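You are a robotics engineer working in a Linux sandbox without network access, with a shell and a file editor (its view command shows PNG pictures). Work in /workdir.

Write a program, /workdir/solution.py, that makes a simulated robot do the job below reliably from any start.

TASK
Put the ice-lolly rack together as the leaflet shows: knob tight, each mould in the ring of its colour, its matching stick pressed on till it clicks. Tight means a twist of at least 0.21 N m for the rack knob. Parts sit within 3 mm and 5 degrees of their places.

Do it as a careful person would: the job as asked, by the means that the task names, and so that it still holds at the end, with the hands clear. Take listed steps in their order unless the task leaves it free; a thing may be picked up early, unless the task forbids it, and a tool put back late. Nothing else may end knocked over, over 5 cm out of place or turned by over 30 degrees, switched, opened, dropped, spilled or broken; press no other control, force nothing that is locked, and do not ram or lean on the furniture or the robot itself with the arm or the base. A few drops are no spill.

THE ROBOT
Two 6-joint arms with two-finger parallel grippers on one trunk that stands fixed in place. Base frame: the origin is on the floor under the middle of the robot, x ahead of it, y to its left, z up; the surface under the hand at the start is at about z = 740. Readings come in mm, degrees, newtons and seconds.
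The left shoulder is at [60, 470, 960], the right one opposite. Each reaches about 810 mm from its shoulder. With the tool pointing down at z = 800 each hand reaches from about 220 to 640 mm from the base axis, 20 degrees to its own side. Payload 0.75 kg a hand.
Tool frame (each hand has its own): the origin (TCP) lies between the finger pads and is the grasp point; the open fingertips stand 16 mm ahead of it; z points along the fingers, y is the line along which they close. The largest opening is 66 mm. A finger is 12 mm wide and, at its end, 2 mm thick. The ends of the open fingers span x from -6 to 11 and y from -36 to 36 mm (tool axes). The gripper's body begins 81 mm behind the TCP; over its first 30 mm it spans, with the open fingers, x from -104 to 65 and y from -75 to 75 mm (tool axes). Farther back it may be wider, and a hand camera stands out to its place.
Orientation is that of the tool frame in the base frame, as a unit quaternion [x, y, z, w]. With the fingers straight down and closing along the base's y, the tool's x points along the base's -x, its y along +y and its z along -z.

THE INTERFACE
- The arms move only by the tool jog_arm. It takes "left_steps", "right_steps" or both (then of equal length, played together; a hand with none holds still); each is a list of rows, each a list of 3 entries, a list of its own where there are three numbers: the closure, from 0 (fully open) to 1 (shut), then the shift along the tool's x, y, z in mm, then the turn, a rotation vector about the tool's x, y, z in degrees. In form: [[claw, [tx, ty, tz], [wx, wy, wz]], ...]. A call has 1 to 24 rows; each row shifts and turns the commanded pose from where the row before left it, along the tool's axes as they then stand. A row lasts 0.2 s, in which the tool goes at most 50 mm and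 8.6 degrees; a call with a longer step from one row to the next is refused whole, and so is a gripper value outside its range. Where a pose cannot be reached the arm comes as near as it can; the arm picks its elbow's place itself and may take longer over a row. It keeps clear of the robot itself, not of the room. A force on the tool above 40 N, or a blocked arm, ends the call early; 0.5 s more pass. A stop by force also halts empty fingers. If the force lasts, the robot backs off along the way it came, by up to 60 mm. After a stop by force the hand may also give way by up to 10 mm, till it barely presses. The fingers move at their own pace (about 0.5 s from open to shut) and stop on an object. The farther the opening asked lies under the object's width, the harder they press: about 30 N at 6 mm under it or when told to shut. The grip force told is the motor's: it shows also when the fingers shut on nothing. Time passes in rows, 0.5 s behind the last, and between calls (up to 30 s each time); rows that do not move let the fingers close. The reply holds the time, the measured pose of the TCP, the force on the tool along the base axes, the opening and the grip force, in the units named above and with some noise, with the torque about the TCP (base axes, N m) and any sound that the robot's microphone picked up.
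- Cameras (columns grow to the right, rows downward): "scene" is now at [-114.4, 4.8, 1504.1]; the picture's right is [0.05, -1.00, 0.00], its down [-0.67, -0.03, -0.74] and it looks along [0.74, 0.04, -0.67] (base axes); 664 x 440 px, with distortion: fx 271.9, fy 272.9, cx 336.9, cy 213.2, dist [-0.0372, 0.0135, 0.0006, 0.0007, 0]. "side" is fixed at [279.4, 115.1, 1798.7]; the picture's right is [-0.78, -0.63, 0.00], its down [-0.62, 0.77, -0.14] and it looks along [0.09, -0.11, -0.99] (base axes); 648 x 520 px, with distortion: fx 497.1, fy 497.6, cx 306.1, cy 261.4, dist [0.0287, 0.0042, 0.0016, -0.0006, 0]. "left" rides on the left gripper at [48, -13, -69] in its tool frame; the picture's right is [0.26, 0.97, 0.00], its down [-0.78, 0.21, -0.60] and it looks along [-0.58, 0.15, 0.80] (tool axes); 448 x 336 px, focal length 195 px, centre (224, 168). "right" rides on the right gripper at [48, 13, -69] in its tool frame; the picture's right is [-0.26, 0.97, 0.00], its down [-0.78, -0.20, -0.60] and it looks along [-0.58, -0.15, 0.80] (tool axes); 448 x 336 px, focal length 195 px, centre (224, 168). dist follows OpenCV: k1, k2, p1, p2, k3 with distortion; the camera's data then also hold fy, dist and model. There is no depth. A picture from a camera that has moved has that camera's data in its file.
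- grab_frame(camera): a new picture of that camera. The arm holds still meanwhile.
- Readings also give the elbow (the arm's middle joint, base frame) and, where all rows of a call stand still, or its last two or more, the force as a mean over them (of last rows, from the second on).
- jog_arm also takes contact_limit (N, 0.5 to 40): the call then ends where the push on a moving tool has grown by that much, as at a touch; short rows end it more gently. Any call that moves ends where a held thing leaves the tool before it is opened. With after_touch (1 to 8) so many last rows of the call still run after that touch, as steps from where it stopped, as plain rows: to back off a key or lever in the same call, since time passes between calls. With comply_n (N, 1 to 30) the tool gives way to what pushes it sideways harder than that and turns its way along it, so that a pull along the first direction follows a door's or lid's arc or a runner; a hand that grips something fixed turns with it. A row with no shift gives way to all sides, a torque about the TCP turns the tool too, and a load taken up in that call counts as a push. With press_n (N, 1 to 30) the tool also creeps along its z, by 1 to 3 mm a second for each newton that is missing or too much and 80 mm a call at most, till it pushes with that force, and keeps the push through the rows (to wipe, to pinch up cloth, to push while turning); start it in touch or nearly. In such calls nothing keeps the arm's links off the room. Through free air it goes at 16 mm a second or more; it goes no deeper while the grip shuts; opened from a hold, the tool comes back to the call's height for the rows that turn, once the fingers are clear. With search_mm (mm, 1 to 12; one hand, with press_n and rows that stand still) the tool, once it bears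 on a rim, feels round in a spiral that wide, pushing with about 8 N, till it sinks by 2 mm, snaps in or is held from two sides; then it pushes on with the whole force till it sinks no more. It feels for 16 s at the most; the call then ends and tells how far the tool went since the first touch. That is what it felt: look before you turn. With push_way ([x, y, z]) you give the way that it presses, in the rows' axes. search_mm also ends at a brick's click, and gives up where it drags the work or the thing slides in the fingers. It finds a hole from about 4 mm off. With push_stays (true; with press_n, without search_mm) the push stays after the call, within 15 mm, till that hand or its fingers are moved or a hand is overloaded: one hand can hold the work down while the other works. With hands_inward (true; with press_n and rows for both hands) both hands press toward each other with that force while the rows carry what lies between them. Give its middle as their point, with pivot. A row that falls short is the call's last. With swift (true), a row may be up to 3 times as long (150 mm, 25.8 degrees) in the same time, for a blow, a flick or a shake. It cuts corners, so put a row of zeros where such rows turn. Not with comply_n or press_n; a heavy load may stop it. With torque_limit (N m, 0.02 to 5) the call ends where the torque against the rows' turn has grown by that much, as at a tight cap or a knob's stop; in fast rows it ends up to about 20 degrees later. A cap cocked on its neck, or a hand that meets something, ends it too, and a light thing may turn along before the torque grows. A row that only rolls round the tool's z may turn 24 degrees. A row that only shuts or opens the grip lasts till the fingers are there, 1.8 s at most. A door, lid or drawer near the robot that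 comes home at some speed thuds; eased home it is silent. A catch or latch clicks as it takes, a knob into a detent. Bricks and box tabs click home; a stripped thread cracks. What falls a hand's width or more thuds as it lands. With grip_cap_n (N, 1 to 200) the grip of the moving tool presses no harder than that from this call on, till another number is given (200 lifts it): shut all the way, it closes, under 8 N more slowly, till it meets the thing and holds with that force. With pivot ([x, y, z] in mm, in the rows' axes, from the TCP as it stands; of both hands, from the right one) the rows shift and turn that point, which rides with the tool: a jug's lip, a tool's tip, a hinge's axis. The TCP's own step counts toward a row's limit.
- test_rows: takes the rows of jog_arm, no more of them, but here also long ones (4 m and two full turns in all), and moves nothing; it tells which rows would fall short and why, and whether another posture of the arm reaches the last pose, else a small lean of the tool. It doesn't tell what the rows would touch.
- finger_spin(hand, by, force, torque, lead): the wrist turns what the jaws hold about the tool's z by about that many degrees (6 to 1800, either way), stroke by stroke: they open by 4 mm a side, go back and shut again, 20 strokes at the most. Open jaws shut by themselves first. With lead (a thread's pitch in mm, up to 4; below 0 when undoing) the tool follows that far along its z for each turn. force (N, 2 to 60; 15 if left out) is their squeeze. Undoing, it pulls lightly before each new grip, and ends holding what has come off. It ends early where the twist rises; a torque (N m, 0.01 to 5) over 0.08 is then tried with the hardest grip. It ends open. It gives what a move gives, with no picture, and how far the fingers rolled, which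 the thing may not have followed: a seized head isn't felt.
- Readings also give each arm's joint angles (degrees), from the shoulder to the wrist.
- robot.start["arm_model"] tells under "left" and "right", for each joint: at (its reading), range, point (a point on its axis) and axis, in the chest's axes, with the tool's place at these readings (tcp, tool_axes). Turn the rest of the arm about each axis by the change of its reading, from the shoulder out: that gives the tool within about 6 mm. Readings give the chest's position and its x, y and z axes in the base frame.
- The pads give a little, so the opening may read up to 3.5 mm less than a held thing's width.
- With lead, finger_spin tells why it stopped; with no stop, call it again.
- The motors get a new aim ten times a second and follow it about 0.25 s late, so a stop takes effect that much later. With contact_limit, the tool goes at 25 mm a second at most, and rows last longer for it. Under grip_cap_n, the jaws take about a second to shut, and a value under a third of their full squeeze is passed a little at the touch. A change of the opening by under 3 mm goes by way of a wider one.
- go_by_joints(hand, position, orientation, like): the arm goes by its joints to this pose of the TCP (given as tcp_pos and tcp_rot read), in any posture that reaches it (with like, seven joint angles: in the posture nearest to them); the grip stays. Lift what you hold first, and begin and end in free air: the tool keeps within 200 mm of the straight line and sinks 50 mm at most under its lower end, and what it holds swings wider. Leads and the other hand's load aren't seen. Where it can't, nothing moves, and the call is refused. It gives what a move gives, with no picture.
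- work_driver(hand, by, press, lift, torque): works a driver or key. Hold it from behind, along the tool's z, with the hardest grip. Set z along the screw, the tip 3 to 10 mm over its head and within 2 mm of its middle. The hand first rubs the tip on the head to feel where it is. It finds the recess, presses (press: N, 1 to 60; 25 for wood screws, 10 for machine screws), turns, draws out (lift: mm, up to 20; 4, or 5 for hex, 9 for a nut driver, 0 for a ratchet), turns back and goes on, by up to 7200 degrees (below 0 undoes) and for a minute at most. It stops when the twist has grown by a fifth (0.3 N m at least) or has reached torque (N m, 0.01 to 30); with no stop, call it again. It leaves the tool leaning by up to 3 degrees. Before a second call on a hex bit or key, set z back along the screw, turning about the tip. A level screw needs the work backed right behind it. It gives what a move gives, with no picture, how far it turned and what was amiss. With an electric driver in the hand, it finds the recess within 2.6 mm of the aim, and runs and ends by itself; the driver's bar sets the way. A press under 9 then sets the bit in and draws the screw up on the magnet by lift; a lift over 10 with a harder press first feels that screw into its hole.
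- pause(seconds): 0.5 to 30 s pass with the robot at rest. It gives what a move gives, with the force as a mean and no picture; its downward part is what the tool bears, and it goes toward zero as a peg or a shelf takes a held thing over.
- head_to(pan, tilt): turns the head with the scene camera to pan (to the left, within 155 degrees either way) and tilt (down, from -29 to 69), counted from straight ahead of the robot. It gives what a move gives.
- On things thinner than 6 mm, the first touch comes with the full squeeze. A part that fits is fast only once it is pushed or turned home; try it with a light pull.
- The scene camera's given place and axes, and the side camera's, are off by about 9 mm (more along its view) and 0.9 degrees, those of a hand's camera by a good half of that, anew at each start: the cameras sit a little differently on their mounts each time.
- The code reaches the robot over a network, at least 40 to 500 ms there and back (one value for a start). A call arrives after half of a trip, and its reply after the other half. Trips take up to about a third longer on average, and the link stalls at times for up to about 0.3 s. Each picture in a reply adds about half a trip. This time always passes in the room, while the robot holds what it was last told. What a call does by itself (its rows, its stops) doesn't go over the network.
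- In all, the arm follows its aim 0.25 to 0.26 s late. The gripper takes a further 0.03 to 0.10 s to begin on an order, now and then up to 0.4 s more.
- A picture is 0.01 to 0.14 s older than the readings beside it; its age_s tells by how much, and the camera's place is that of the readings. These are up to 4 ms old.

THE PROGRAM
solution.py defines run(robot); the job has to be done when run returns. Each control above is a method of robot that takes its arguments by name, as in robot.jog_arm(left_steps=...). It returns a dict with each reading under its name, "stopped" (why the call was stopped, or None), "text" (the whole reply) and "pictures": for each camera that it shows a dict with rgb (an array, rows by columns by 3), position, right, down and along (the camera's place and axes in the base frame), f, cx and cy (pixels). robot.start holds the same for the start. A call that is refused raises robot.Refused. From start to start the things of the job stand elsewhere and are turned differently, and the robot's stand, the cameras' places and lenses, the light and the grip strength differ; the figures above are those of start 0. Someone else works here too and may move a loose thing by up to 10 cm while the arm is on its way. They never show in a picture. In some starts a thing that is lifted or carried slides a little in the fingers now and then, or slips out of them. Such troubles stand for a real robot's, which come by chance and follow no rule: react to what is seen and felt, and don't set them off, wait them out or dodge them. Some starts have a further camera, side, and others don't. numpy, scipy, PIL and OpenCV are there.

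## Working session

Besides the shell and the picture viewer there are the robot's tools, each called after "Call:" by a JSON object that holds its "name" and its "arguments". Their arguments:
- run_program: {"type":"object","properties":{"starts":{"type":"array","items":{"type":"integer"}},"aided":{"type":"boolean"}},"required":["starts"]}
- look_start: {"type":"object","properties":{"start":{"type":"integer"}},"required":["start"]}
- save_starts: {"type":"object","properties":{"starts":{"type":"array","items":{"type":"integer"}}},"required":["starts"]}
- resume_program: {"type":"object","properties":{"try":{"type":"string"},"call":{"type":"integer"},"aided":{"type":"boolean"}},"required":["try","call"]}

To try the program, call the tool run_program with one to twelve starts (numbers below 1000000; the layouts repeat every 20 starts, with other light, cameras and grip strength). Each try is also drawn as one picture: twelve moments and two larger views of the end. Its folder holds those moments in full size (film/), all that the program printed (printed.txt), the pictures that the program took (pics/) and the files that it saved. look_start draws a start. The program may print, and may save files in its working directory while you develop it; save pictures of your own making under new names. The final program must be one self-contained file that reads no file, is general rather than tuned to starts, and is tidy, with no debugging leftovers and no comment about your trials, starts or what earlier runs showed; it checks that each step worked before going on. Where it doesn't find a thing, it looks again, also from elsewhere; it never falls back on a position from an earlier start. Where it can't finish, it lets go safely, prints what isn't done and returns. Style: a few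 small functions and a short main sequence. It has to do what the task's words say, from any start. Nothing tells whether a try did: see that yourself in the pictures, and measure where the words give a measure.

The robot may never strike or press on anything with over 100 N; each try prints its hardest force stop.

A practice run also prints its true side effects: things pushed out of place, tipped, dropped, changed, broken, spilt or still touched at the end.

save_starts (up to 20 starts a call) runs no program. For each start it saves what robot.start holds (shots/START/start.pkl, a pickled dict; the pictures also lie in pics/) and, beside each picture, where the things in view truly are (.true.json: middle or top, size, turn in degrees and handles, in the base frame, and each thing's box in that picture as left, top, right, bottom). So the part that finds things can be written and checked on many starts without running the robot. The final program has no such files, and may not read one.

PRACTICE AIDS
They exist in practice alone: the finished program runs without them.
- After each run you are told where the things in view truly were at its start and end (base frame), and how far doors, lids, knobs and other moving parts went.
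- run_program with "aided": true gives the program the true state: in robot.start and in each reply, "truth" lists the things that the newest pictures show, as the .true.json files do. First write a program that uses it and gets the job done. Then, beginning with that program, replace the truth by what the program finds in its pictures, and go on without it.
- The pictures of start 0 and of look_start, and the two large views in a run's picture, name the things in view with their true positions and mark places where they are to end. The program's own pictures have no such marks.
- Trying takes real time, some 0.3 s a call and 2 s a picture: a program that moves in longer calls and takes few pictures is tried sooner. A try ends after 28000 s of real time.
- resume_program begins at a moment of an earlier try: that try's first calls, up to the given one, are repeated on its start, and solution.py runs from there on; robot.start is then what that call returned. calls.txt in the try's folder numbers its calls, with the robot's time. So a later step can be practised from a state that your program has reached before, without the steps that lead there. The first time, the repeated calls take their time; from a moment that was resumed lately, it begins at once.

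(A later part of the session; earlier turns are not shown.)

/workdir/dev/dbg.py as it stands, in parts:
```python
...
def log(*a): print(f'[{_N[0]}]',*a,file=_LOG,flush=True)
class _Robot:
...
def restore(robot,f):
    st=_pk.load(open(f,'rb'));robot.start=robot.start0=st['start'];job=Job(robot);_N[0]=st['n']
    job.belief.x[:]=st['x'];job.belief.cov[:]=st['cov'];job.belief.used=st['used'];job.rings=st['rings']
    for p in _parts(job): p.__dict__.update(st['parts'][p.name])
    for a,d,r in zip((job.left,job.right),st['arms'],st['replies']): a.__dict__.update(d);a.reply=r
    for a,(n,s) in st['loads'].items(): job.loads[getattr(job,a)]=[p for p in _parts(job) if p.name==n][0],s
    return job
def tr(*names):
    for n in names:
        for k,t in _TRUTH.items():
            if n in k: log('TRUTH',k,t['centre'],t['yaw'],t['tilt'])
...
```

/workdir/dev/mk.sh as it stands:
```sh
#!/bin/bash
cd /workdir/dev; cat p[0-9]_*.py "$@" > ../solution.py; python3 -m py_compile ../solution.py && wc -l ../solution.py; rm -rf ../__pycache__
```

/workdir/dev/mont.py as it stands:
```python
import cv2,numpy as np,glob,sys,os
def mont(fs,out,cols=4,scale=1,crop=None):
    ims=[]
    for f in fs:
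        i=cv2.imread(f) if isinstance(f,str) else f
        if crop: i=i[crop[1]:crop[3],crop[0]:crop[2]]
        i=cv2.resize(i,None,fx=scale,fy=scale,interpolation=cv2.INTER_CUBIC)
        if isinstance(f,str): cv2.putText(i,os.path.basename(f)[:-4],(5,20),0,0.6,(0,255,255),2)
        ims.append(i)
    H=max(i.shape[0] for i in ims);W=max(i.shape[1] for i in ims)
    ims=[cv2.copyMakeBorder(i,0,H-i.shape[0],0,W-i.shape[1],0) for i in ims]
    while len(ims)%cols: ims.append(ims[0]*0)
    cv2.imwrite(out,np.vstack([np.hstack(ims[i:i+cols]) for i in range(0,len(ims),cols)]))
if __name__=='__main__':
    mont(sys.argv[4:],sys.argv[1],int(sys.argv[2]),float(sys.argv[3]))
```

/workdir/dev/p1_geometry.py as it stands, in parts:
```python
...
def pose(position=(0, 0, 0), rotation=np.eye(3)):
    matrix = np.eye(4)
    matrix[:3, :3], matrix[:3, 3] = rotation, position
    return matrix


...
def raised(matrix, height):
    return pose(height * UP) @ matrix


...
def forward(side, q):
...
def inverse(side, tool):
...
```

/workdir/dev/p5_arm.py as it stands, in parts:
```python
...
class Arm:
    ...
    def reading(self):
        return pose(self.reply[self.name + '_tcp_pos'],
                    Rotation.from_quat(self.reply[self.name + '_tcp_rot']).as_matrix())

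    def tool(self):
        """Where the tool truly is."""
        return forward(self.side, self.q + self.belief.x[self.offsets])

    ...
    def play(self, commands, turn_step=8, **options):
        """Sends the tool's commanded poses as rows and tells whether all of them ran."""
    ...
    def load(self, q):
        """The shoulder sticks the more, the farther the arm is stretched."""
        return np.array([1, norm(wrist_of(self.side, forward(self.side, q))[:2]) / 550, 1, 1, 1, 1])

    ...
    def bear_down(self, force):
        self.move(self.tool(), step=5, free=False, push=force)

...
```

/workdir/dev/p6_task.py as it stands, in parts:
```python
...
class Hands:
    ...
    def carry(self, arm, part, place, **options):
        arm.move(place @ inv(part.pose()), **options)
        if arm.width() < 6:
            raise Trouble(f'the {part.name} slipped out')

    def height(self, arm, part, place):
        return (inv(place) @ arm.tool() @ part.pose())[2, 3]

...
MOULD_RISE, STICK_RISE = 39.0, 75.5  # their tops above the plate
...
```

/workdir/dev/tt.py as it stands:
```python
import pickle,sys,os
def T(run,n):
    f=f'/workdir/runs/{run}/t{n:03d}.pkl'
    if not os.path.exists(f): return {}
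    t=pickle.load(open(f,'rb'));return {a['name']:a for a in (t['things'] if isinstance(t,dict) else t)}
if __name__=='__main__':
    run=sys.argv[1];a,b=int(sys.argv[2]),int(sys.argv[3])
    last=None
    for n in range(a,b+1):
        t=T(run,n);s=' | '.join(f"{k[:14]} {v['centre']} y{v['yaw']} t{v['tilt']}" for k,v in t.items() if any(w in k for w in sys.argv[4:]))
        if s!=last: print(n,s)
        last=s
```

```bash
cd /workdir/runs; sed -n 560,642p 014_start1/log.txt | cut -c1-260; cd ../dev; python3 tt.py 014_start1 555 578 "green lolly"
```

```text
[506] === STEP fit_stick blue
[507] r move [348.6 -86.3 930. ]  err [-0.9  0.3  0.2] [ 0.2  0.3 -0.2] F [-1.3, -0.3, -9.4] w 51.5 t 657.5
[509] fit blue stick 0.66 d[-0.5 19.8 -0.8] at[ 466.9 -283.1  852. ][-0.  -0.  57.3];
[510] r move [ 466.9 -283.1  909.5]  err [-0.5 -0.5  0.8] [ 0.2  0.  -0.2] F [1.4, 0.4, 6.1] w 51.5 t 661.5
[511] fit blue stick 0.62 d[ 0.9  1.4 -1.1] at[ 468.3 -281.8  852. ][-0.  -0.  57.3];
[512] r move [ 468.3 -281.8  874.5]  err [ 0.8 -0.1 -0. ] [-0.2  0.1 -0.2] F [3.3, 0.7, 5.9] w 51.5 t 663.3
[513] fit blue stick 0.76 d[ 0.3  0.3 -0.3] at[ 468.7 -281.5  852. ][-0.  -0.  57.3];
[514] r move [ 468.7 -281.5  853.5]  err [0.9 0.4 1.2] [0.1 0.1 0.3] F [2.3, 2.1, 6.1] w 51.5 t 664.6
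[515] r move [ 468.7 -281.5  839.5]  err [ 0.7 -0.5 -0.2] [-0.  0. -0.] F [2.9, 0.3, 5.8] w 51.5 t 666.0
[516] r grip 0 11.5 32.7 [ 469.3 -282.1  838.4]
[517] r move [ 469.3 -282.1  893.4]  err [ 1.7  0.1 -0.2] [-0.2 -0.1  0.1] F [-0.2, -1.3, -8.2] w 11.5 t 669.2
[518] fit blue stick* 0.61 d[ 0.6 -0.6 -1.2] at[ -4.9   0.  -13.5][-19.   -0.1 -54.1];
[519] r move [ 471.1 -282.3  970. ]  err [ 0.9  0.2 -0. ] [-0.2 -0.   0.3] F [-0.3, -0.5, -9.3] w 11.5 t 671.7
[520] r move [352.1 -17.3 968.3]  err [-0.9  1.9 -0.2] [-0.1  0.2  0.3] F [-8.6, -16.1, -4.9] w 11.5 t 675.4
[521] fit blue stick* 0.69 d[ 0.  -0.2  0.1] at[ -4.9  -0.1 -13.6][-18.9  -0.1 -54.1]; plate 0.59 d[0.6 1.1 2.2] at[310.2 -16.9 795.3][-0.   0.  -0.2];
[522] r move [352.1 -17.2 926.3]  err [-0.9  0.1 -1.2] [-0.3 -0.1 -0.1] F [1.3, 2.7, 5.0] w 11.5 t 677.2
[523] fit blue stick* 0.64 d[ 0. -0.  0.] at[ -4.9  -0.  -13.7][-18.9  -0.1 -54.1]; plate 0.54 d[ 0.  -0.3  0.3] at[310.2 -17.  795.3][-0.   0.  -0.2];
[524] r move [352.1 -17.2 912.2]  err [-0.1  0.1  0.6] [ 0.2 -0.1 -0.2] F [0.0, 3.8, 5.2] w 11.5 t 678.7
[525] fit blue stick* 0.67 d[ 0.1 -0.1 -0. ] at[ -4.9  -0.1 -13.6][-18.9  -0.1 -54.1]; blue mould 0.58 d[-0.7  0.3 -0. ] at[351.9 -17.  834.2][ 0.  -0.  57.3]; plate 0.52 d[-0.2  0.  -0. ] at[310.4 -17.  795.3][-0.   0.  -0.3];
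[526] r move [351.7 -17.  894.2]  err [ 0.8 -0.4 -0.1] [ 0.2 -0.3  0. ] F [2.3, 2.5, 6.5] w 11.5 t 680.4
[527] fit blue stick* 0.69 d[ 0.1 -0.  -0. ] at[ -5.   -0.2 -13.6][-18.9  -0.1 -54.1]; blue mould 0.46 d[-0.   0.1  0.1] at[351.9 -17.  834.2][ 0.  -0.  57.3]; plate 0.53 d[0.  0.2 0.1] at[310.4 -17.  795.3][-0.   0.  -0.3];
[528] r move [351.6 -17.  886.2]  err [ 0.7 -0.7 -1. ] [-0.1 -0.1 -0. ] F [2.6, 2.5, 4.2] w 11.5 t 681.9
[529] r move [351.6 -17.  879.3]  err [0.4 0.5 1.6] [ 0.2  0.  -0.2] F [1.6, 2.7, 5.6] w 11.5 t 683.1
[530] r move [351.6 -17.  874.9]  err [0.8 1.1 2.1] [ 0.2  0.  -0.1] F [1.8, 3.2, 6.6] w 11.5 t 684.3
[531] r move [351.6 -17.  871. ]  err [1.  0.9 4.2] [ 0.4 -0.3 -0.2] F [1.1, 1.2, 9.5] w 11.5 t 685.5
[532] r move [351.6 -17.  869.2] push3 err [0.5 0.4 0.5] [ 0.5 -0.3 -0.2] F [2.6, 3.5, 9.5] w 11.5 t 686.7
[533] r move [351.6 -17.  863.7] push3 err [0.3 0.6 2.3] [ 0.4 -0.1 -0.1] F [0.9, 2.4, 9.2] w 11.5 t 687.9
[534] r move [351.6 -17.  860. ] push3 err [0.2 1.  1.3] [ 0.4 -0.1 -0. ] F [2.5, 4.2, 10.8] w 11.5 t 689.0
[535] r move [351.6 -17.  856.2] push3 err [0.1 0.9 1.1] [ 0.3 -0.  -0.1] F [1.6, 3.4, 10.2] w 11.5 t 690.0
[536] ! jog_arm {} ['heard: snap'] [350.4, -20.3, 856.1] F [-3.2, -6.5, 10.4] T [0.5, -0.23, 0.04] w 11.5 q6 27.2 t 690.8
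[536] r move [351.6 -17.  856.2] push6 err [-0.1  0.4 -0.6] [0.2 0.  0. ] F [-3.2, -6.5, 10.4] w 11.5 t 690.8
[537] r move [351.5 -16.6 855.6]  err [-0.2  0.1 -0.3] [-0.1 -0.1 -0.1] F [2.8, 2.1, 0.0] w 11.5 t 691.6
[538] r grip 52.0 51.5 0.0 [350.7 -16.4 855.7]
[539] r move [350.7 -16.4 900.7]  err [-0.8  0.5 -2. ] [-0.1  0.2  0.1] F [-1.1, 0.4, -8.1] w 51.5 t 694.1
[540] fit plate 0.45 d[ 0.2  0.  -0.2] at[310.4 -17.  795.3][-0.   0.  -0.3];
[540] fit blue stick 0.62 d[-0.5  0.4 -0.7] at[352.  -16.9 870.1][ 0.   0.1 57.3];
[540] UPRIGHT True blue stick [-0.6  0.4 -0.7]
[540] TRUTH blue lolly stick [347.0, -22.0, 826.0] 165.0 0
[540] TRUTH blue lolly mould [348.0, -22.0, 793.0] -179.0 0
[540] TRUTH blue lolly stick [347.0, -22.0, 826.0] 165.0 0
[540] === STEP fit_stick green
[541] r move [350.1 -16.4 930. ]  err [-0.5  0.8 -1.2] [ 0.2  0.2 -0.2] F [-1.0, -0.4, -7.6] w 51.5 t 696.9
[543] fit green stick 0.65 d[-4.4 21.2 -0.7] at[ 483.9 -215.8  852. ][-0.  -0.  57.3];
[544] r move [ 483.9 -215.8  909.5]  err [0.9 0.7 1.3] [-0.  -0.2  0.2] F [2.5, 0.2, 6.2] w 51.5 t 701.0
[545] fit green stick 0.65 d[ 1.4  1.4 -0.9] at[ 485.4 -214.5  852. ][-0.  -0.  57.3];
[546] r move [ 485.4 -214.5  874.5]  err [ 0.5 -0.5  0. ] [ 0.2 -0.  -0.3] F [2.0, 2.3, 6.6] w 51.5 t 702.8
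[547] fit green stick 0.74 d[ 0.5  0.4 -0.3] at[ 486.  -214.1  852. ][-0.  -0.  57.3];
[548] r move [ 486.  -214.1  853.5]  err [ 0.7 -1.1  0.4] [-0.1  0.1 -0.4] F [3.1, 0.9, 4.9] w 51.5 t 704.2
[549] r move [ 486.  -214.1  839.5]  err [ 0.  -0.5  0.1] [-0.  -0.  -0.1] F [3.1, 1.5, 5.6] w 51.5 t 705.4
[550] r grip 0 11.5 32.6 [ 485.1 -214.9  837.6]
[551] r move [ 485.1 -214.9  892.6]  err [ 0.2  0.4 -2.2] [-0.1  0.1  0.2] F [0.5, -0.8, -8.5] w 11.5 t 708.7
[552] fit green stick* 0.65 d[0.4 0.  0.5] at[ -6.5  -0.1 -13.5][-18.9   0.  -54.1];
[553] r move [ 485.3 -214.9  970. ]  err [ 1.3 -1.  -1.1] [ 0.   0.1 -0.2] F [1.0, 0.5, -7.5] w 11.5 t 711.3
[554] r move [351.7  47.8 968. ]  err [-0.6  1.6 -1.1] [-0.2  0.4  0. ] F [-10.4, -22.6, -5.9] w 11.5 t 715.0
[555] fit green stick* 0.74 d[-0.1 -0.1  0.1] at[ -6.4  -0.2 -13.6][-18.7  -0.1 -54.1]; plate 0.65 d[0.7 0.6 1.3] at[310.6 -17.  795.3][-0.   0.  -0.4];
[556] r move [351.8  47.8 925.8]  err [-1.1 -0.2  2.5] [ 0.1 -0.1  0.1] F [1.3, 2.9, 5.4] w 11.5 t 716.7
[557] fit green stick* 0.76 d[-0.1 -0.1  0.1] at[ -6.3  -0.2 -13.7][-18.7  -0.2 -54.2]; plate 0.58 d[-0.4 -0.3  0.6] at[310.6 -17.  795.3][-0.   0.  -0.4];
[558] r move [351.8  47.8 911.8]  err [-0.1  0.4  1.4] [ 0.1  0.1 -0.2] F [2.4, 4.0, 5.4] w 11.5 t 718.4
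[559] fit green stick* 0.75 d[-0.1  0.   0. ] at[ -6.3  -0.1 -13.7][-18.7  -0.3 -54.2]; green mould 0.62 d[-0.7  0.5  0.3] at[352.7  49.  834.3][-0.  -0.  57.3]; plate 0.67 d[-0.2  0.   0.3] at[310.7 -17.1 795.3][-0.   0.  -0.4];
[560] r move [351.6  48.1 893.8]  err [0.8 0.1 1.1] [ 0.2 -0.2 -0.1] F [2.4, 3.0, 5.8] w 11.5 t 720.3
[561] fit green stick* 0.71 d[ 0. -0. -0.] at[ -6.3  -0.2 -13.7][-18.6  -0.2 -54.2]; green mould 0.47 d[-0.3 -0.  -0.1] at[352.7  49.  834.3][-0.  -0.  57.3]; plate 0.68 d[-0.3  0.  -0.1] at[310.7 -17.1 795.3][-0.   0.  -0.4];
[562] r move [351.5  48.1 885.7]  err [ 0.1 -0.5  0. ] [ 0.2  0.  -0.1] F [1.1, 2.0, 4.0] w 11.5 t 721.9
[563] r move [351.5  48.1 879.8]  err [0.2 0.7 1.3] [ 0.3 -0.1 -0.1] F [2.0, 6.2, 6.0] w 11.5 t 723.1
[564] r move [351.5  48.1 875.1]  err [0.3 0.9 3.1] [ 0.4 -0.1  0.2] F [1.8, 3.8, 7.2] w 11.5 t 724.3
[565] r move [351.5  48.1 872.3] push3 err [-0.4  0.9  1.4] [ 0.5 -0.   0.1] F [3.1, 6.8, 11.3] w 11.5 t 725.4
[566] r move [351.5  48.1 867.7] push3 err [-0.4  0.7  0.8] [0.1 0.2 0.2] F [-2.4, -5.9, 8.3] w 11.5 t 726.6
[567] r move [351.5  48.1 862.5] push3 err [-0.5  0.3  1.3] [0.5 0.  0.3] F [1.6, 6.3, 10.7] w 11.5 t 727.8
[568] r move [351.5  48.1 857.8] push3 err [-0.5  0.8  4.8] [ 0.3 -0.   0.3] F [-6.7, -13.8, 11.0] w 11.5 t 729.0
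[569] r move [351.5  48.1 856.6] push6 err [0.2 1.1 5.8] [ 0.6 -0.3  0.2] F [2.9, 7.3, 19.4] w 11.5 t 730.2
[570] r move [351.5  48.1 856.4] push9 err [0.4 1.4 6. ] [ 0.5 -0.2  0.1] F [-7.7, -17.2, 17.6] w 11.5 t 731.4
[571] r move [351.5  48.1 856.4] push12 err [0.3 1.5 5.7] [ 0.6 -0.2  0.2] F [0.1, 0.8, 26.6] w 11.5 t 732.6
[572] r move [351.5  48.1 856.1] push15 err [0.4 1.6 5.8] [ 0.6 -0.2  0.4] F [5.2, 10.6, 32.5] w 11.5 t 733.8
[573] r move [351.5  48.1 855.9] push18 err [-0.   1.3  5.6] [ 0.5 -0.2  0.6] F [1.9, 5.5, 36.3] w 11.7 t 734.9
[574] ! jog_arm {} ['stopped in row 2 (right hand): the force on the tool passed its limit at 40 N (the readings are from after the stop); the commanded pose is now the measured one'] [350.6, 45.7, 861.9] F [-3.2, -5.9, -0.4] T [0.21, -0.22, 0.03] w 11.7 q6 28
[574] r move [351.5  48.1 855.7] push21 err [0.4 1.4 5.3] [ 0.5 -0.3  0.8] F [-3.2, -5.9, -0.4] w 11.7 t 736.0
[575] ! jog_arm {} ['stopped in row 3 (right hand): the force on the tool passed its limit at 40 N (the readings are from after the stop); the commanded pose is now the measured one'] [349.2, 45.0, 861.4] F [-2.2, -6.1, 0.2] T [0.18, -0.18, -0.01] w 11.7 q6 28
[575] r move [351.5  48.1 855.7] push24 err [-1.1  0.7  4.7] [ 0.1 -0.   0.8] F [-2.2, -6.1, 0.2] w 11.7 t 737.5
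[575] TROUBLE Trouble('the green stick does not click')
[576] l move [333.4 418.7 998.9]  err [-2.8  1.5  1.9] [-0.4 -0.3  0.1] F [-9.0, 1.7, -3.4] w 51.7 t 738.2
[577] l grip 52.0 51.7 0.0 [ 330.8  420.2 1000.9]
[578] r move [350.4  48.8 860.5]  err [0.  0.1 0.3] [ 0.1  0.  -0.1] F [-2.6, -3.1, -1.2] w 11.5 t 739.8
[579] r grip 52.0 51.5 0.0 [350.8  48.6 860.8]
[580] r move [350.8  48.6 930. ]  err [-0.3 -0.7 -0.7] [-0.2  0.2 -0. ] F [-1.3, -3.9, -7.2] w 51.5 t 742.8
555 green lolly mo [348.0, 44.0, 793.0] y-177.0 t0 | green lolly st [347.0, 44.0, 935.0] y165.0 t1
556 green lolly mo [348.0, 44.0, 793.0] y-177.0 t0 | green lolly st [347.0, 43.0, 899.0] y165.0 t1
557 green lolly mo [348.0, 44.0, 793.0] y-177.0 t0 | green lolly st [347.0, 43.0, 898.0] y165.0 t1
558 green lolly mo [348.0, 44.0, 793.0] y-177.0 t0 | green lolly st [348.0, 43.0, 884.0] y165.0 t1
560 green lolly mo [348.0, 44.0, 793.0] y-177.0 t0 | green lolly st [348.0, 43.0, 866.0] y165.0 t1
562 green lolly mo [348.0, 44.0, 793.0] y-177.0 t0 | green lolly st [347.0, 43.0, 857.0] y165.0 t1
563 green lolly mo [348.0, 44.0, 793.0] y-177.0 t0 | green lolly st [347.0, 44.0, 852.0] y165.0 t1
564 green lolly mo [348.0, 44.0, 793.0] y-177.0 t0 | green lolly st [348.0, 44.0, 849.0] y165.0 t0
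565 green lolly mo [348.0, 44.0, 793.0] y-177.0 t0 | green lolly st [347.0, 44.0, 845.0] y165.0 t0
566 green lolly mo [348.0, 43.0, 793.0] y-177.0 t0 | green lolly st [347.0, 44.0, 839.0] y165.0 t1
567 green lolly mo [348.0, 43.0, 793.0] y-177.0 t0 | green lolly st [347.0, 44.0, 835.0] y166.0 t0
568 green lolly mo [348.0, 43.0, 793.0] y-177.0 t0 | green lolly st [347.0, 44.0, 833.0] y166.0 t0
569 green lolly mo [348.0, 44.0, 793.0] y-177.0 t1 | green lolly st [347.0, 44.0, 833.0] y166.0 t1
570 green lolly mo [349.0, 44.0, 793.0] y-177.0 t1 | green lolly st [348.0, 44.0, 833.0] y165.0 t1
572 green lolly mo [349.0, 44.0, 793.0] y-177.0 t1 | green lolly st [348.0, 44.0, 833.0] y165.0 t2
574 green lolly mo [349.0, 44.0, 793.0] y-177.0 t2 | green lolly st [348.0, 44.0, 833.0] y165.0 t3
575 green lolly mo [348.0, 43.0, 793.0] y-177.0 t1 | green lolly st [347.0, 44.0, 832.0] y165.0 t3
576 green lolly mo [348.0, 44.0, 793.0] y-177.0 t1 | green lolly st [347.0, 44.0, 833.0] y164.0 t3
577 green lolly mo [348.0, 44.0, 793.0] y-177.0 t2 | green lolly st [347.0, 44.0, 833.0] y164.0 t3
```

```bash
cd /workdir/dev; R=../runs/014_start1; python3 mont.py ../v/a.png 2 2 $R/r552.png $R/r557.png $R/r559.png $R/r561.png; python3 - <<'E'
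from tt import T
t=T('014_start1',561)
print(t['green lolly stick']);print(t['green lolly mould'])
E
```

```text
{'name': 'green lolly stick', 'centre': [348.0, 43.0, 866.0], 'size': [40.0, 40.0, 89.0], 'yaw': 165.0, 'tilt': 1, 'foot_top_z': [821.0, 910.0]}
{'name': 'green lolly mould', 'centre': [348.0, 44.0, 793.0], 'size': [34.0, 34.0, 82.0], 'yaw': -177.0, 'tilt': 0, 'foot_top_z': [752.0, 834.0]}
```

View /workdir/v/a.png

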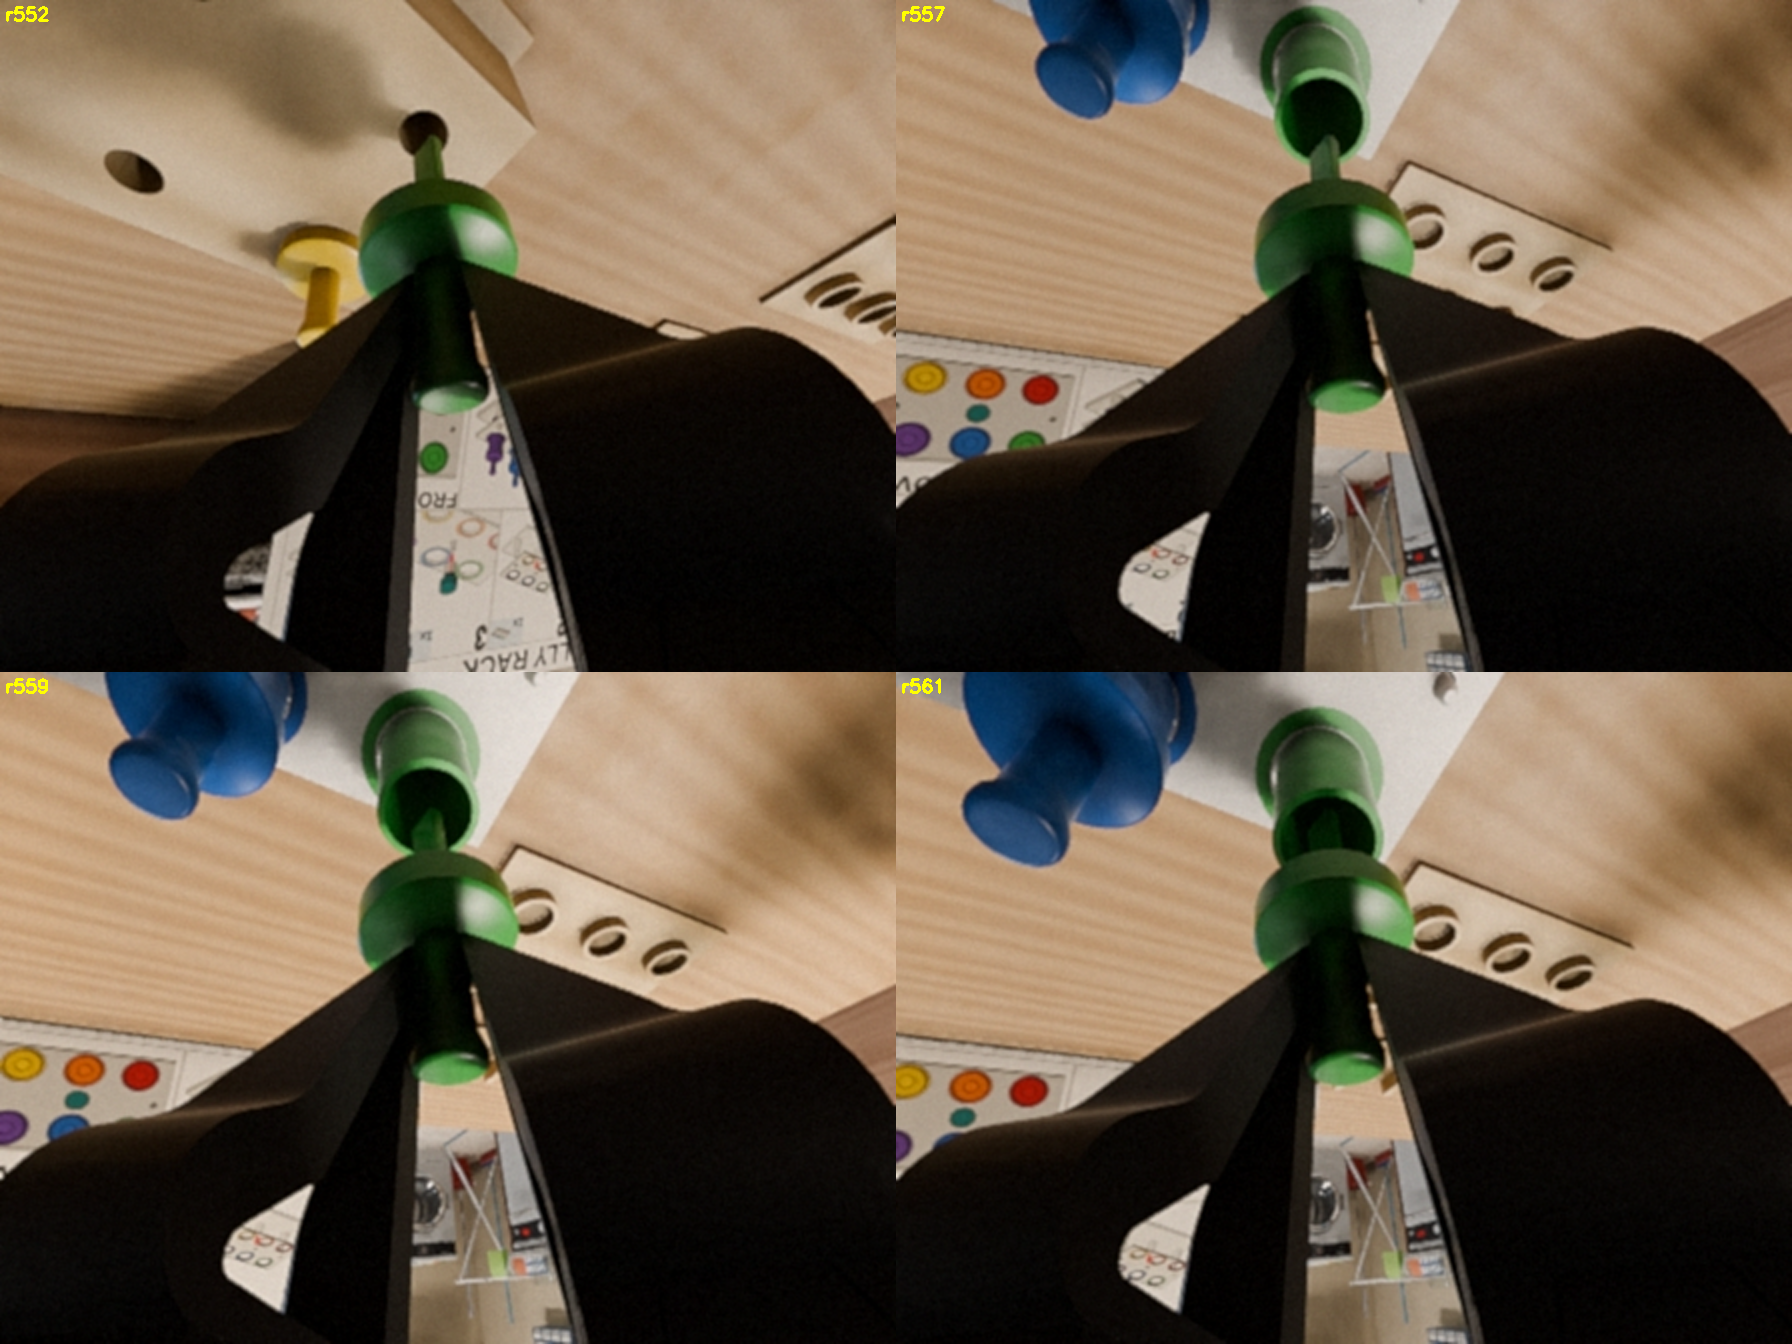

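```bash
cd /workdir/dev; cat > j1.py <<'E'
import re,sys,glob
from tt import T
for d in sorted(glob.glob('../runs/%s_*'%sys.argv[1])):
    L=open(d+'/log.txt').read().split('=== STEP ')
    for s in L:
        if not s.startswith('fit_stick'): continue
        col=s.split()[1]
        ls=s.split('\n');k=[i for i,l in enumerate(ls) if 'mould' in l and 'fit' in l and '*' in l]
        if not k: continue
        mv=[l for l in ls[k[-1]+1:]]
        out=[];
        for l in mv:
            if 'grip' in l or 'TROUBLE' in l: break
            m=re.match(r'\[(\d+)\] r move \[(.*?)\] (push\d+)? ?err \[(.*?)\] \[(.*?)\] F \[(.*?)\]',l)
            if m: out.append((int(m[1]),[float(v) for v in m[2].split()],m[3],[float(v) for v in m[4].split()],[float(v) for v in m[5].split()]))
        z0=out[0][1][2]-30
        mx=max(int((o[2] or 'push0')[4:]) for o in out)
        o=[o for o in out if o[1][2]+o[3][2]-z0<9][0]
        p=[o for o in out if o[1][2]+o[3][2]-z0>9][-1]
        t=T(d[8:],p[0]);a=t[col+' lolly stick'];b=t[col+' lolly mould']
        print(d[12:],col[:3],'maxpush',mx,'n',p[0],'xy',p[1][:2],'h %.0f'%(p[1][2]+p[3][2]-z0),'err',p[3][:2],p[4],'| h %.0f'%(o[1][2]+o[3][2]-z0),o[3][:2],'true d',[u-v for u,v in zip(a['centre'][:2],b['centre'][:2])],'t',a['tilt'],b['tilt'],'yaw',a['yaw'],b['yaw'])
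E
python3 j1.py 014
```

```text
start1 pur maxpush 21 n 494 xy [349.8, -83.4] h 10 err [0.1, 0.7] [0.2, 0.1, 0.1] | h 6 [0.6, 1.3] true d [-1.0, 0.0] t 0 0 yaw 165.0 -174.0
start1 blu maxpush 6 n 533 xy [351.6, -17.0] h 10 err [0.3, 0.6] [0.4, -0.1, -0.1] | h 5 [0.2, 1.0] true d [-1.0, 0.0] t 0 0 yaw 165.0 -179.0
start1 gre maxpush 24 n 566 xy [351.5, 48.1] h 13 err [-0.4, 0.7] [0.1, 0.2, 0.2] | h 8 [-0.5, 0.3] true d [-1.0, 1.0] t 1 0 yaw 165.0 -177.0
start1 yel maxpush 3 n 622 xy [267.7, -82.6] h 10 err [1.0, 0.2] [0.0, -0.2, -0.1] | h 4 [0.8, 0.3] true d [1.0, 1.0] t 0 0 yaw 165.0 -180.0
start1 ora maxpush 3 n 653 xy [268.6, -16.2] h 14 err [0.3, 0.1] [0.3, 0.0, -0.2] | h 8 [0.3, 0.2] true d [-1.0, 0.0] t 1 0 yaw 165.0 -179.0
start1 red maxpush 24 n 685 xy [268.1, 49.1] h 18 err [0.3, 0.2] [0.4, -0.0, 0.0] | h 8 [-0.0, 0.1] true d [0.0, 0.0] t 0 0 yaw 165.0 -180.0
start2 pur maxpush 6 n 484 xy [330.3, -94.9] h 14 err [0.8, 0.1] [0.2, 0.0, -0.0] | h 9 [0.5, -0.2] true d [0.0, 1.0] t 0 1 yaw -175.0 -177.0
start2 blu maxpush 6 n 518 xy [337.2, -28.8] h 14 err [0.8, -0.1] [0.1, 0.1, 0.3] | h 8 [0.6, -0.0] true d [-1.0, 0.0] t 0 1 yaw -175.0 -177.0
start2 gre maxpush 6 n 553 xy [344.2, 37.3] h 9 err [0.5, -0.0] [0.4, -0.3, -0.0] | h 6 [0.7, 0.4] true d [0.0, 0.0] t 0 0 yaw -175.0 -175.0
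start2 yel maxpush 3 n 585 xy [248.2, -87.2] h 12 err [0.8, 0.2] [0.0, -0.1, -0.2] | h 6 [0.7, 1.0] true d [1.0, 1.0] t 1 0 yaw -175.0 -179.0
start2 ora maxpush 6 n 618 xy [253.9, -21.8] h 9 err [0.9, -0.2] [0.2, -0.1, 0.1] | h 4 [0.7, 0.0] true d [0.0, 0.0] t 1 0 yaw -177.0 -177.0
start2 red maxpush 24 n 650 xy [260.5, 44.4] h 15 err [-0.0, 1.4] [0.4, -0.0, 0.2] | h 6 [-0.3, -0.1] true d [-1.0, 1.0] t 1 0 yaw -175.0 -178.0
start3 pur maxpush 6 n 469 xy [344.6, -91.7] h 9 err [0.5, 0.5] [0.1, -0.1, -0.2] | h 4 [0.5, 0.3] true d [0.0, 0.0] t 0 0 yaw -178.0 -174.0
start3 blu maxpush 6 n 502 xy [351.9, -26.9] h 9 err [0.1, 0.6] [0.2, 0.1, 0.2] | h 5 [0.1, 0.4] true d [-1.0, 0.0] t 1 0 yaw -179.0 -179.0
start3 gre maxpush 3 n 535 xy [358.3, 39.9] h 13 err [0.9, 0.3] [0.2, -0.3, -0.1] | h 7 [0.3, 0.1] true d [0.0, 0.0] t 0 0 yaw -178.0 -179.0
start3 yel maxpush 6 n 569 xy [261.8, -82.9] h 12 err [1.7, 1.0] [0.4, -0.2, -0.1] | h 8 [1.3, 1.2] true d [0.0, 1.0] t 2 0 yaw -179.0 -178.0
start3 ora maxpush 6 n 604 xy [267.9, -19.2] h 9 err [0.9, 0.8] [0.2, -0.1, -0.4] | h 4 [0.3, 0.9] true d [1.0, 0.0] t 1 0 yaw -179.0 -179.0
start3 red maxpush 3 n 637 xy [274.8, 48.6] h 13 err [0.7, 0.6] [-0.0, -0.0, -0.1] | h 7 [0.7, 0.8] true d [0.0, 0.0] t 0 0 yaw -179.0 -169.0
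start4 pur maxpush 18 n 466 xy [331.4, -85.5] h 14 err [0.5, -0.4] [0.2, -0.3, -0.0] | h 9 [0.3, -0.4] true d [0.0, 0.0] t 0 0 yaw 177.0 -177.0
start4 blu maxpush 6 n 504 xy [337.1, -19.6] h 10 err [0.8, -0.3] [0.3, -0.0, 0.1] | h 5 [0.9, -0.1] true d [0.0, 0.0] t 0 0 yaw 177.0 -176.0
start4 gre maxpush 24 n 537 xy [342.4, 45.5] h 11 err [1.6, -0.4] [-0.0, -0.3, -0.2] | h 6 [1.8, -1.1] true d [-1.0, 1.0] t 0 0 yaw 177.0 -173.0
start4 yel maxpush 6 n 589 xy [248.5, -79.4] h 13 err [0.4, 0.2] [0.3, -0.1, -0.2] | h 9 [0.5, 0.1] true d [0.0, 0.0] t 1 0 yaw 177.0 -177.0
start4 ora maxpush 24 n 623 xy [254.1, -13.6] h 9 err [0.3, -0.0] [0.4, -0.4, 0.2] | h 6 [0.9, 0.5] true d [-1.0, 0.0] t 1 0 yaw 177.0 -177.0
start4 red maxpush 6 n 673 xy [259.6, 51.9] h 12 err [1.3, -0.1] [0.2, -0.1, -0.2] | h 8 [1.0, -0.1] true d [0.0, 0.0] t 0 0 yaw 177.0 -177.0
start5 pur maxpush 6 n 501 xy [349.5, -102.2] h 11 err [1.0, 0.7] [0.2, -0.2, -0.2] | h 5 [0.3, 0.5] true d [0.0, 0.0] t 0 0 yaw 177.0 -179.0
start5 blu maxpush 3 n 534 xy [346.3, -37.3] h 12 err [0.8, 0.8] [0.3, -0.4, 0.2] | h 6 [0.4, 0.8] true d [0.0, 0.0] t 0 0 yaw 177.0 -179.0
start5 gre maxpush 6 n 566 xy [345.5, 29.4] h 13 err [0.2, 0.4] [0.2, -0.2, 0.1] | h 8 [-0.0, 0.5] true d [0.0, 0.0] t 1 0 yaw 177.0 179.0
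start5 yel maxpush 6 n 600 xy [265.6, -105.2] h 11 err [0.1, 0.9] [0.2, 0.1, 0.3] | h 5 [0.6, 0.6] true d [0.0, 1.0] t 1 0 yaw 177.0 -179.0
start5 ora maxpush 6 n 634 xy [263.6, -39.7] h 10 err [0.2, 0.2] [-0.1, 0.1, 0.2] | h 5 [0.2, 0.1] true d [-1.0, 0.0] t 1 0 yaw 177.0 -179.0
start5 red maxpush 3 n 667 xy [261.4, 26.1] h 11 err [0.6, 0.3] [0.4, -0.1, 0.1] | h 6 [0.9, 0.6] true d [0.0, 0.0] t 0 0 yaw 177.0 -179.0
start7 pur maxpush 3 n 474 xy [360.4, -76.3] h 13 err [0.5, 1.0] [0.1, -0.2, 0.3] | h 8 [0.8, 0.7] true d [0.0, 0.0] t 0 0 yaw -176.0 -175.0
start7 blu maxpush 6 n 507 xy [361.5, -11.5] h 10 err [0.7, 0.7] [0.2, -0.2, 0.1] | h 5 [0.1, 0.4] true d [0.0, 0.0] t 0 0 yaw 174.0 -180.0
start7 gre maxpush 3 n 540 xy [362.3, 54.4] h 10 err [0.0, 0.4] [0.1, -0.1, 0.1] | h 2 [-0.3, -0.0] true d [-1.0, 0.0] t 1 1 yaw -176.0 -179.0
start7 yel maxpush 6 n 587 xy [276.9, -77.3] h 10 err [0.9, 0.8] [0.3, -0.1, -0.3] | h 5 [0.1, 0.0] true d [0.0, 1.0] t 1 0 yaw -176.0 180.0
start7 ora maxpush 24 n 619 xy [277.1, -10.7] h 11 err [-0.9, 0.1] [-0.1, 0.1, 0.1] | h 7 [-0.6, 0.1] true d [-2.0, 0.0] t 1 0 yaw -176.0 -175.0
start7 red maxpush 6 n 671 xy [277.5, 54.9] h 14 err [0.7, 0.0] [0.4, 0.1, -0.4] | h 9 [0.8, 0.0] true d [0.0, 0.0] t 0 0 yaw -177.0 -176.0
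```

```bash
cd /workdir/dev; cat > x0.py <<'E'

def at_call(robot,run,ck,n):
    s0=robot.start;r=_Robot(robot)
    job=restore(r,f'/workdir/runs/{run}/ck{ck:03d}.pkl');_N[0]=n
    for a in (job.left,job.right):
        a.reply=s0;a.q=inverse(a.side,a.reading())
        d=[d for d in _pk.load(open(f'/workdir/runs/{run}/dyn.pkl','rb')) if d[0]==n and d[1]==a.side]
        if d: a.command=forward(a.side,d[0][3])
    return job
def guard(f):
    def run(robot):
        try: f(robot)
        except Exception:
            import traceback;log(traceback.format_exc());print(traceback.format_exc()[-300:])
        log('END')
    return run
E
cat > x1.py <<'E'
@guard
def run(robot):
    job=at_call(robot,'014_start1',575,568)
    arm=job.right
    down=arm.tool()[:3,:3].T@(0,0,-1)
    arm.play([arm.command]*5,press_n=12,search_mm=3,push_way=down.tolist())
    print(arm.reply['text'][:900]);tr('green lolly')
    log(arm.tool()[:3,3])
    arm.bear_down(0);tr('green lolly')
E
./mk.sh dbg.py x0.py x1.py
```

```text
1032 ../solution.py
```

Call:
{"name": "resume_program", "arguments": {"try": "014_start1", "call": 568, "aided": true}}

```text
start 1: the program ran to its end; ended at 747 s after 2 calls; force stops 0; side effects: wj stick green is still touched; picture: runs/015_start1/film.png
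truly, at the start (base frame, mm): lolly stand middle [458.0, -8.0, 774.0], turned -86.0 degrees; lolly rack plate middle [627.0, 230.0, 770.0], turned -90.0 degrees; red lolly mould middle [497.0, 230.0, 789.0], turned 180.0 degrees; orange lolly mould middle [427.0, 300.0, 789.0], turned 180.0 degrees; yellow lolly mould middle [497.0, 160.0, 789.0], turned 180.0 degrees; green lolly mould middle [427.0, 160.0, 789.0], turned 180.0 degrees; blue lolly mould middle [497.0, 300.0, 789.0], turned 180.0 degrees; purple lolly mould middle [427.0, 230.0, 789.0], turned 180.0 degrees; rack knob middle [627.0, 85.0, 767.0], turned 180.0 degrees; red lolly stick middle [444.0, -355.0, 807.0], turned 165.0 degrees; orange lolly stick middle [512.0, -373.0, 807.0], turned 165.0 degrees; yellow lolly stick middle [548.0, -238.0, 807.0], turned 165.0 degrees; green lolly stick middle [480.0, -220.0, 807.0], turned 165.0 degrees; blue lolly stick middle [462.0, -288.0, 807.0], turned 165.0 degrees; purple lolly stick middle [530.0, -306.0, 807.0], turned 165.0 degrees; mould board middle [462.0, 230.0, 750.0], turned -90.0 degrees
truly, at the end (base frame, mm): lolly stand middle [306.0, -22.0, 774.0], turned -91.0 degrees; lolly rack plate middle [306.0, -22.0, 792.0], turned -90.0 degrees; red lolly mould middle [264.0, 45.0, 793.0], turned -180.0 degrees; orange lolly mould middle [264.0, -21.0, 793.0], turned -179.0 degrees; yellow lolly mould middle [263.0, -88.0, 793.0], turned -179.0 degrees; green lolly mould middle [348.0, 43.0, 794.0], turned -173.0 degrees; blue lolly mould middle [348.0, -22.0, 793.0], turned -179.0 degrees; purple lolly mould middle [348.0, -88.0, 793.0], turned -173.0 degrees; rack knob middle [306.0, -22.0, 814.0], turned 154.0 degrees; red lolly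 stick middle [444.0, -355.0, 807.0], turned 165.0 degrees; orange lolly stick middle [512.0, -373.0, 807.0], turned 165.0 degrees; yellow lolly stick middle [548.0, -238.0, 807.0], turned 165.0 degrees; green lolly stick middle [345.0, 41.0, 833.0], turned 167.0 degrees; blue lolly stick middle [347.0, -22.0, 827.0], turned 165.0 degrees; purple lolly stick middle [348.0, -88.0, 827.0], turned 164.0 degrees; mould board middle [460.0, 231.0, 750.0], turned -90.0 degrees
clock: 745.8
left_tcp_pos: [332.1, 412.8, 1002.7]
left_tcp_rot: [-0.005, 0.999, -0.031, 0.023]
left_wrist_force: [0.6, 0.1, -0.1]
left_mean force: [0.41, -0.08, -0.06]
left_ft_torque: [0.0, -0.02, -0.01]
left_grip_width: 51.7
left_grip_force: 0.1
left_joint angles: [9.7, -16.2, 0.0, 118.3, 3.2, 74.8, 9.5]
left_elbow: [34.0, 474.1, 1265.0]
right_tcp_pos: [348.5, 42.5, 862.6]
right_tcp_rot: [-0.339, 0.923, 0.026, 0.179]
right_wrist_force: [-3.2, -12.2, 6.8]
right_mean force: [0.05, 0.45, 12.03]
right_ft_torque: [0.52, -0.23, 0.13]
right_grip_width: 11.5
right_grip_force: 33.1
right_joint angles: [64.7, 41.8, 0.0, 66.6, -14.8, 55.4, 31.0]
right_elbow: [163.8, -249.0, 1144.1]
right joints allow a turn about the tool's z of: [140.0, -200.0]
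the right tool went since the first touch: [-1.5, -2.6, -1.1]
chest position: [-0.0, 0.1, 959.8]
chest axes: [[1.0, 0.0, 0.0], [0.0, 1.0, -0.0001], [0.0,
```

```bash
cd /workdir/runs/015_start1; cat log.txt | cut -c1-600
```

```text
[569] ! jog_arm {'press_n': 12, 'search_mm': 3} ['the right tool went since the first touch: [-1.5, -2.6, -1.1]'] [348.5, 42.5, 862.6] F [-3.2, -12.2, 6.8] T [0.52, -0.23, 0.13] w 11.5 q6 31.0 t 745.8
[569] TRUTH green lolly mould [349.0, 43.0, 793.0] -174.0 2
[569] TRUTH green lolly stick [346.0, 42.0, 833.0] 167.0 3
[569] [349.7  46.1 861.5]
[570] r move [349.7  46.1 861.5]  err [-1.7 -1.  -0.5] [ 0.4 -0.4  0.2] F [12.0, 21.6, 2.9] w 11.5 t 746.6
[570] TRUTH green lolly mould [348.0, 43.0, 793.0] -173.0 3
[570] TRUTH green lolly stick [345.0, 41.0, 833.0] 167.0 4
[570] END
```

```bash
cd /workdir/dev; cat > x1.py <<'E'
@guard
def run(robot):
    job=at_call(robot,'014_start1',575,568)
    arm=job.right;stick=job.sticks['green'];mould=job.moulds['green']
    seat=raised(mould.pose(), STICK_RISE - MOULD_RISE)
    for r in (1.5,2.5):
      for a in np.radians(np.arange(180,540,45)):
        job.carry(arm,stick,pose((r*np.cos(a),r*np.sin(a),5))@seat,step=3,free=False,push=3)
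        tr('green lolly');h=job.height(arm,stick,seat);log('h',h)
        if h<4: return
E
./mk.sh dbg.py x0.py x1.py
```

```text
1033 ../solution.py
```

Call:
{"name": "resume_program", "arguments": {"try": "014_start1", "call": 568, "aided": true}}

```text
start 1: the program ran to its end; ended at 743 s after 16 calls; force stops 0; side effects: wj stick green is still touched; picture: runs/016_start1/film.png
truly, at the start (base frame, mm): lolly stand middle [458.0, -8.0, 774.0], turned -86.0 degrees; lolly rack plate middle [627.0, 230.0, 770.0], turned -90.0 degrees; red lolly mould middle [497.0, 230.0, 789.0], turned 180.0 degrees; orange lolly mould middle [427.0, 300.0, 789.0], turned 180.0 degrees; yellow lolly mould middle [497.0, 160.0, 789.0], turned 180.0 degrees; green lolly mould middle [427.0, 160.0, 789.0], turned 180.0 degrees; blue lolly mould middle [497.0, 300.0, 789.0], turned 180.0 degrees; purple lolly mould middle [427.0, 230.0, 789.0], turned 180.0 degrees; rack knob middle [627.0, 85.0, 767.0], turned 180.0 degrees; red lolly stick middle [444.0, -355.0, 807.0], turned 165.0 degrees; orange lolly stick middle [512.0, -373.0, 807.0], turned 165.0 degrees; yellow lolly stick middle [548.0, -238.0, 807.0], turned 165.0 degrees; green lolly stick middle [480.0, -220.0, 807.0], turned 165.0 degrees; blue lolly stick middle [462.0, -288.0, 807.0], turned 165.0 degrees; purple lolly stick middle [530.0, -306.0, 807.0], turned 165.0 degrees; mould board middle [462.0, 230.0, 750.0], turned -90.0 degrees
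truly, at the end (base frame, mm): lolly stand middle [306.0, -22.0, 774.0], turned -91.0 degrees; lolly rack plate middle [306.0, -22.0, 792.0], turned -90.0 degrees; red lolly mould middle [264.0, 44.0, 793.0], turned -180.0 degrees; orange lolly mould middle [263.0, -22.0, 793.0], turned -179.0 degrees; yellow lolly mould middle [263.0, -88.0, 793.0], turned -179.0 degrees; green lolly mould middle [349.0, 44.0, 793.0], turned -177.0 degrees; blue lolly mould middle [348.0, -22.0, 793.0], turned -179.0 degrees; purple lolly mould middle [348.0, -88.0, 793.0], turned -173.0 degrees; rack knob middle [306.0, -22.0, 814.0], turned 154.0 degrees; red lolly stick middle [444.0, -355.0, 807.0], turned 165.0 degrees; orange lolly stick middle [512.0, -373.0, 807.0], turned 165.0 degrees; yellow lolly stick middle [548.0, -238.0, 807.0], turned 165.0 degrees; green lolly stick middle [348.0, 45.0, 833.0], turned 165.0 degrees; blue lolly stick middle [347.0, -22.0, 826.0], turned 165.0 degrees; purple lolly stick middle [348.0, -88.0, 827.0], turned 164.0 degrees; mould board middle [460.0, 231.0, 750.0], turned -90.0 degrees
```

```bash
cd /workdir/runs/016_start1; cat log.txt | cut -c1-200
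```

```text
[569] r move [350.   48.1 860.7] push3 err [1.  0.8 1.4] [ 0.3 -0.4  0.3] F [-3.0, -6.6, 10.5] w 11.5 t 729.8
[569] TRUTH green lolly mould [348.0, 43.0, 793.0] -177.0 0
[569] TRUTH green lolly stick [347.0, 44.0, 833.0] 166.0 1
[569] h 6.452272656162506
[570] r move [350.4  47.  860.7] push3 err [0.3 1.7 1.4] [ 0.3 -0.   0.2] F [1.5, 3.9, 10.0] w 11.5 t 730.6
[570] TRUTH green lolly mould [348.0, 43.0, 793.0] -177.0 0
[570] TRUTH green lolly stick [347.0, 44.0, 833.0] 165.0 1
[570] h 6.427149666201608
[571] r move [351.5  46.6 860.7] push3 err [-0.7  2.1  1.3] [ 0.3 -0.   0.2] F [-0.9, 0.0, 9.8] w 11.5 t 731.4
[571] TRUTH green lolly mould [348.0, 43.0, 793.0] -177.0 0
[571] TRUTH green lolly stick [347.0, 44.0, 833.0] 165.0 1
[571] h 6.327754902068628
[572] r move [352.5  47.  860.7] push3 err [-1.7  1.5  1.4] [ 0.3 -0.1  0.2] F [-2.4, -0.1, 10.8] w 11.5 t 732.1
[572] TRUTH green lolly mould [348.0, 43.0, 793.0] -177.0 0
[572] TRUTH green lolly stick [347.0, 43.0, 833.0] 165.0 1
[572] h 6.4135736612364695
[573] r move [353.   48.1 860.7] push3 err [-1.6  1.1  1.4] [ 0.1 -0.1  0.2] F [-9.0, -17.1, 7.8] w 11.5 t 732.9
[573] TRUTH green lolly mould [348.0, 44.0, 793.0] -177.0 1
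[573] TRUTH green lolly stick [347.0, 44.0, 833.0] 165.0 1
[573] h 6.360378772357082
[574] r move [352.5  49.1 860.7] push3 err [-0.9  0.3  1.4] [ 0.1 -0.1  0.2] F [-5.9, -9.5, 10.0] w 11.5 t 733.7
[574] TRUTH green lolly mould [349.0, 44.0, 793.0] -177.0 1
[574] TRUTH green lolly stick [348.0, 44.0, 833.0] 165.0 1
[574] h 6.361138620914545
[575] r move [351.5  49.6 860.7] push3 err [ 0.3 -0.   1.4] [ 0.2 -0.2  0.1] F [-5.9, -12.3, 7.2] w 11.5 t 734.5
[575] TRUTH green lolly mould [349.0, 44.0, 793.0] -177.0 1
[575] TRUTH green lolly stick [348.0, 44.0, 833.0] 165.0 1
[575] h 6.374216789979627
[576] r move [350.4  49.1 860.7] push3 err [1.3 0.5 1.4] [ 0.1 -0.1  0.2] F [-2.5, -7.2, 6.6] w 11.5 t 735.2
[576] TRUTH green lolly mould [349.0, 44.0, 793.0] -177.0 1
[576] TRUTH green lolly stick [348.0, 44.0, 833.0] 165.0 1
[576] h 6.361491192761543
[577] r move [349.   48.1 860.7] push3 err [2.2 1.1 1.6] [ 0.2 -0.3  0.3] F [8.3, 15.4, 13.5] w 11.5 t 736.2
[577] TRUTH green lolly mould [348.0, 44.0, 793.0] -177.0 0
[577] TRUTH green lolly stick [347.0, 44.0, 833.0] 165.0 1
[577] h 6.568911976537466
[578] r move [349.7  46.3 860.7] push3 err [1.1 2.5 1.4] [ 0.5 -0.3  0.5] F [8.8, 16.5, 13.4] w 11.5 t 737.2
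[578] TRUTH green lolly mould [348.0, 44.0, 793.0] -177.0 0
[578] TRUTH green lolly stick [347.0, 44.0, 833.0] 165.0 1
[578] h 6.42916251018697
[579] r move [351.5  45.6 860.7] push3 err [-0.5  3.1  1.5] [ 0.6 -0.3  0.5] F [4.9, 14.8, 13.8] w 11.5 t 738.2
[579] TRUTH green lolly mould [348.0, 44.0, 793.0] -177.0 0
[579] TRUTH green lolly stick [347.0, 44.0, 833.0] 165.0 1
[579] h 6.465981495115171
[580] r move [353.2  46.3 860.7] push3 err [-1.7  2.3  1.3] [ 0.5 -0.1  0.2] F [-8.1, -12.2, 6.5] w 11.5 t 739.2
[580] TRUTH green lolly mould [349.0, 44.0, 793.0] -177.0 0
[580] TRUTH green lolly stick [347.0, 44.0, 833.0] 165.0 1
[580] h 6.289191502765608
[581] r move [354.   48.1 860.7] push3 err [-1.5  1.2  1.5] [0.3 0.2 0.3] F [-10.6, -17.3, 6.4] w 11.5 t 740.0
[581] TRUTH green lolly mould [349.0, 44.0, 793.0] -177.0 1
[581] TRUTH green lolly stick [348.0, 44.0, 833.0] 165.0 1
[581] h 6.506725771055812
[582] r move [353.2  49.8 860.7] push3 err [-0.4 -0.1  1.6] [0.2 0.2 0.3] F [-8.9, -17.0, 5.7] w 11.5 t 740.7
[582] TRUTH green lolly mould [349.0, 44.0, 793.0] -177.0 1
[582] TRUTH green lolly stick [348.0, 45.0, 833.0] 165.0 1
[582] h 6.57246121216645
[583] r move [351.5  50.6 860.7] push3 err [ 1.1 -0.5  1.3] [0.1 0.1 0.2] F [-6.6, -15.9, 7.6] w 11.5 t 741.5
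[583] TRUTH green lolly mould [349.0, 44.0, 793.0] -177.0 1
[583] TRUTH green lolly stick [348.0, 45.0, 833.0] 165.0 1
[583] h 6.317157681267711
[584] r move [349.7  49.8 860.7] push3 err [2.5 0.1 1.2] [ 0.2 -0.2  0.2] F [8.2, 13.9, 14.7] w 11.5 t 742.5
[584] TRUTH green lolly mould [349.0, 44.0, 793.0] -177.0 1
[584] TRUTH green lolly stick [348.0, 45.0, 833.0] 165.0 1
[584] h 6.183631712848737
[584] END
```

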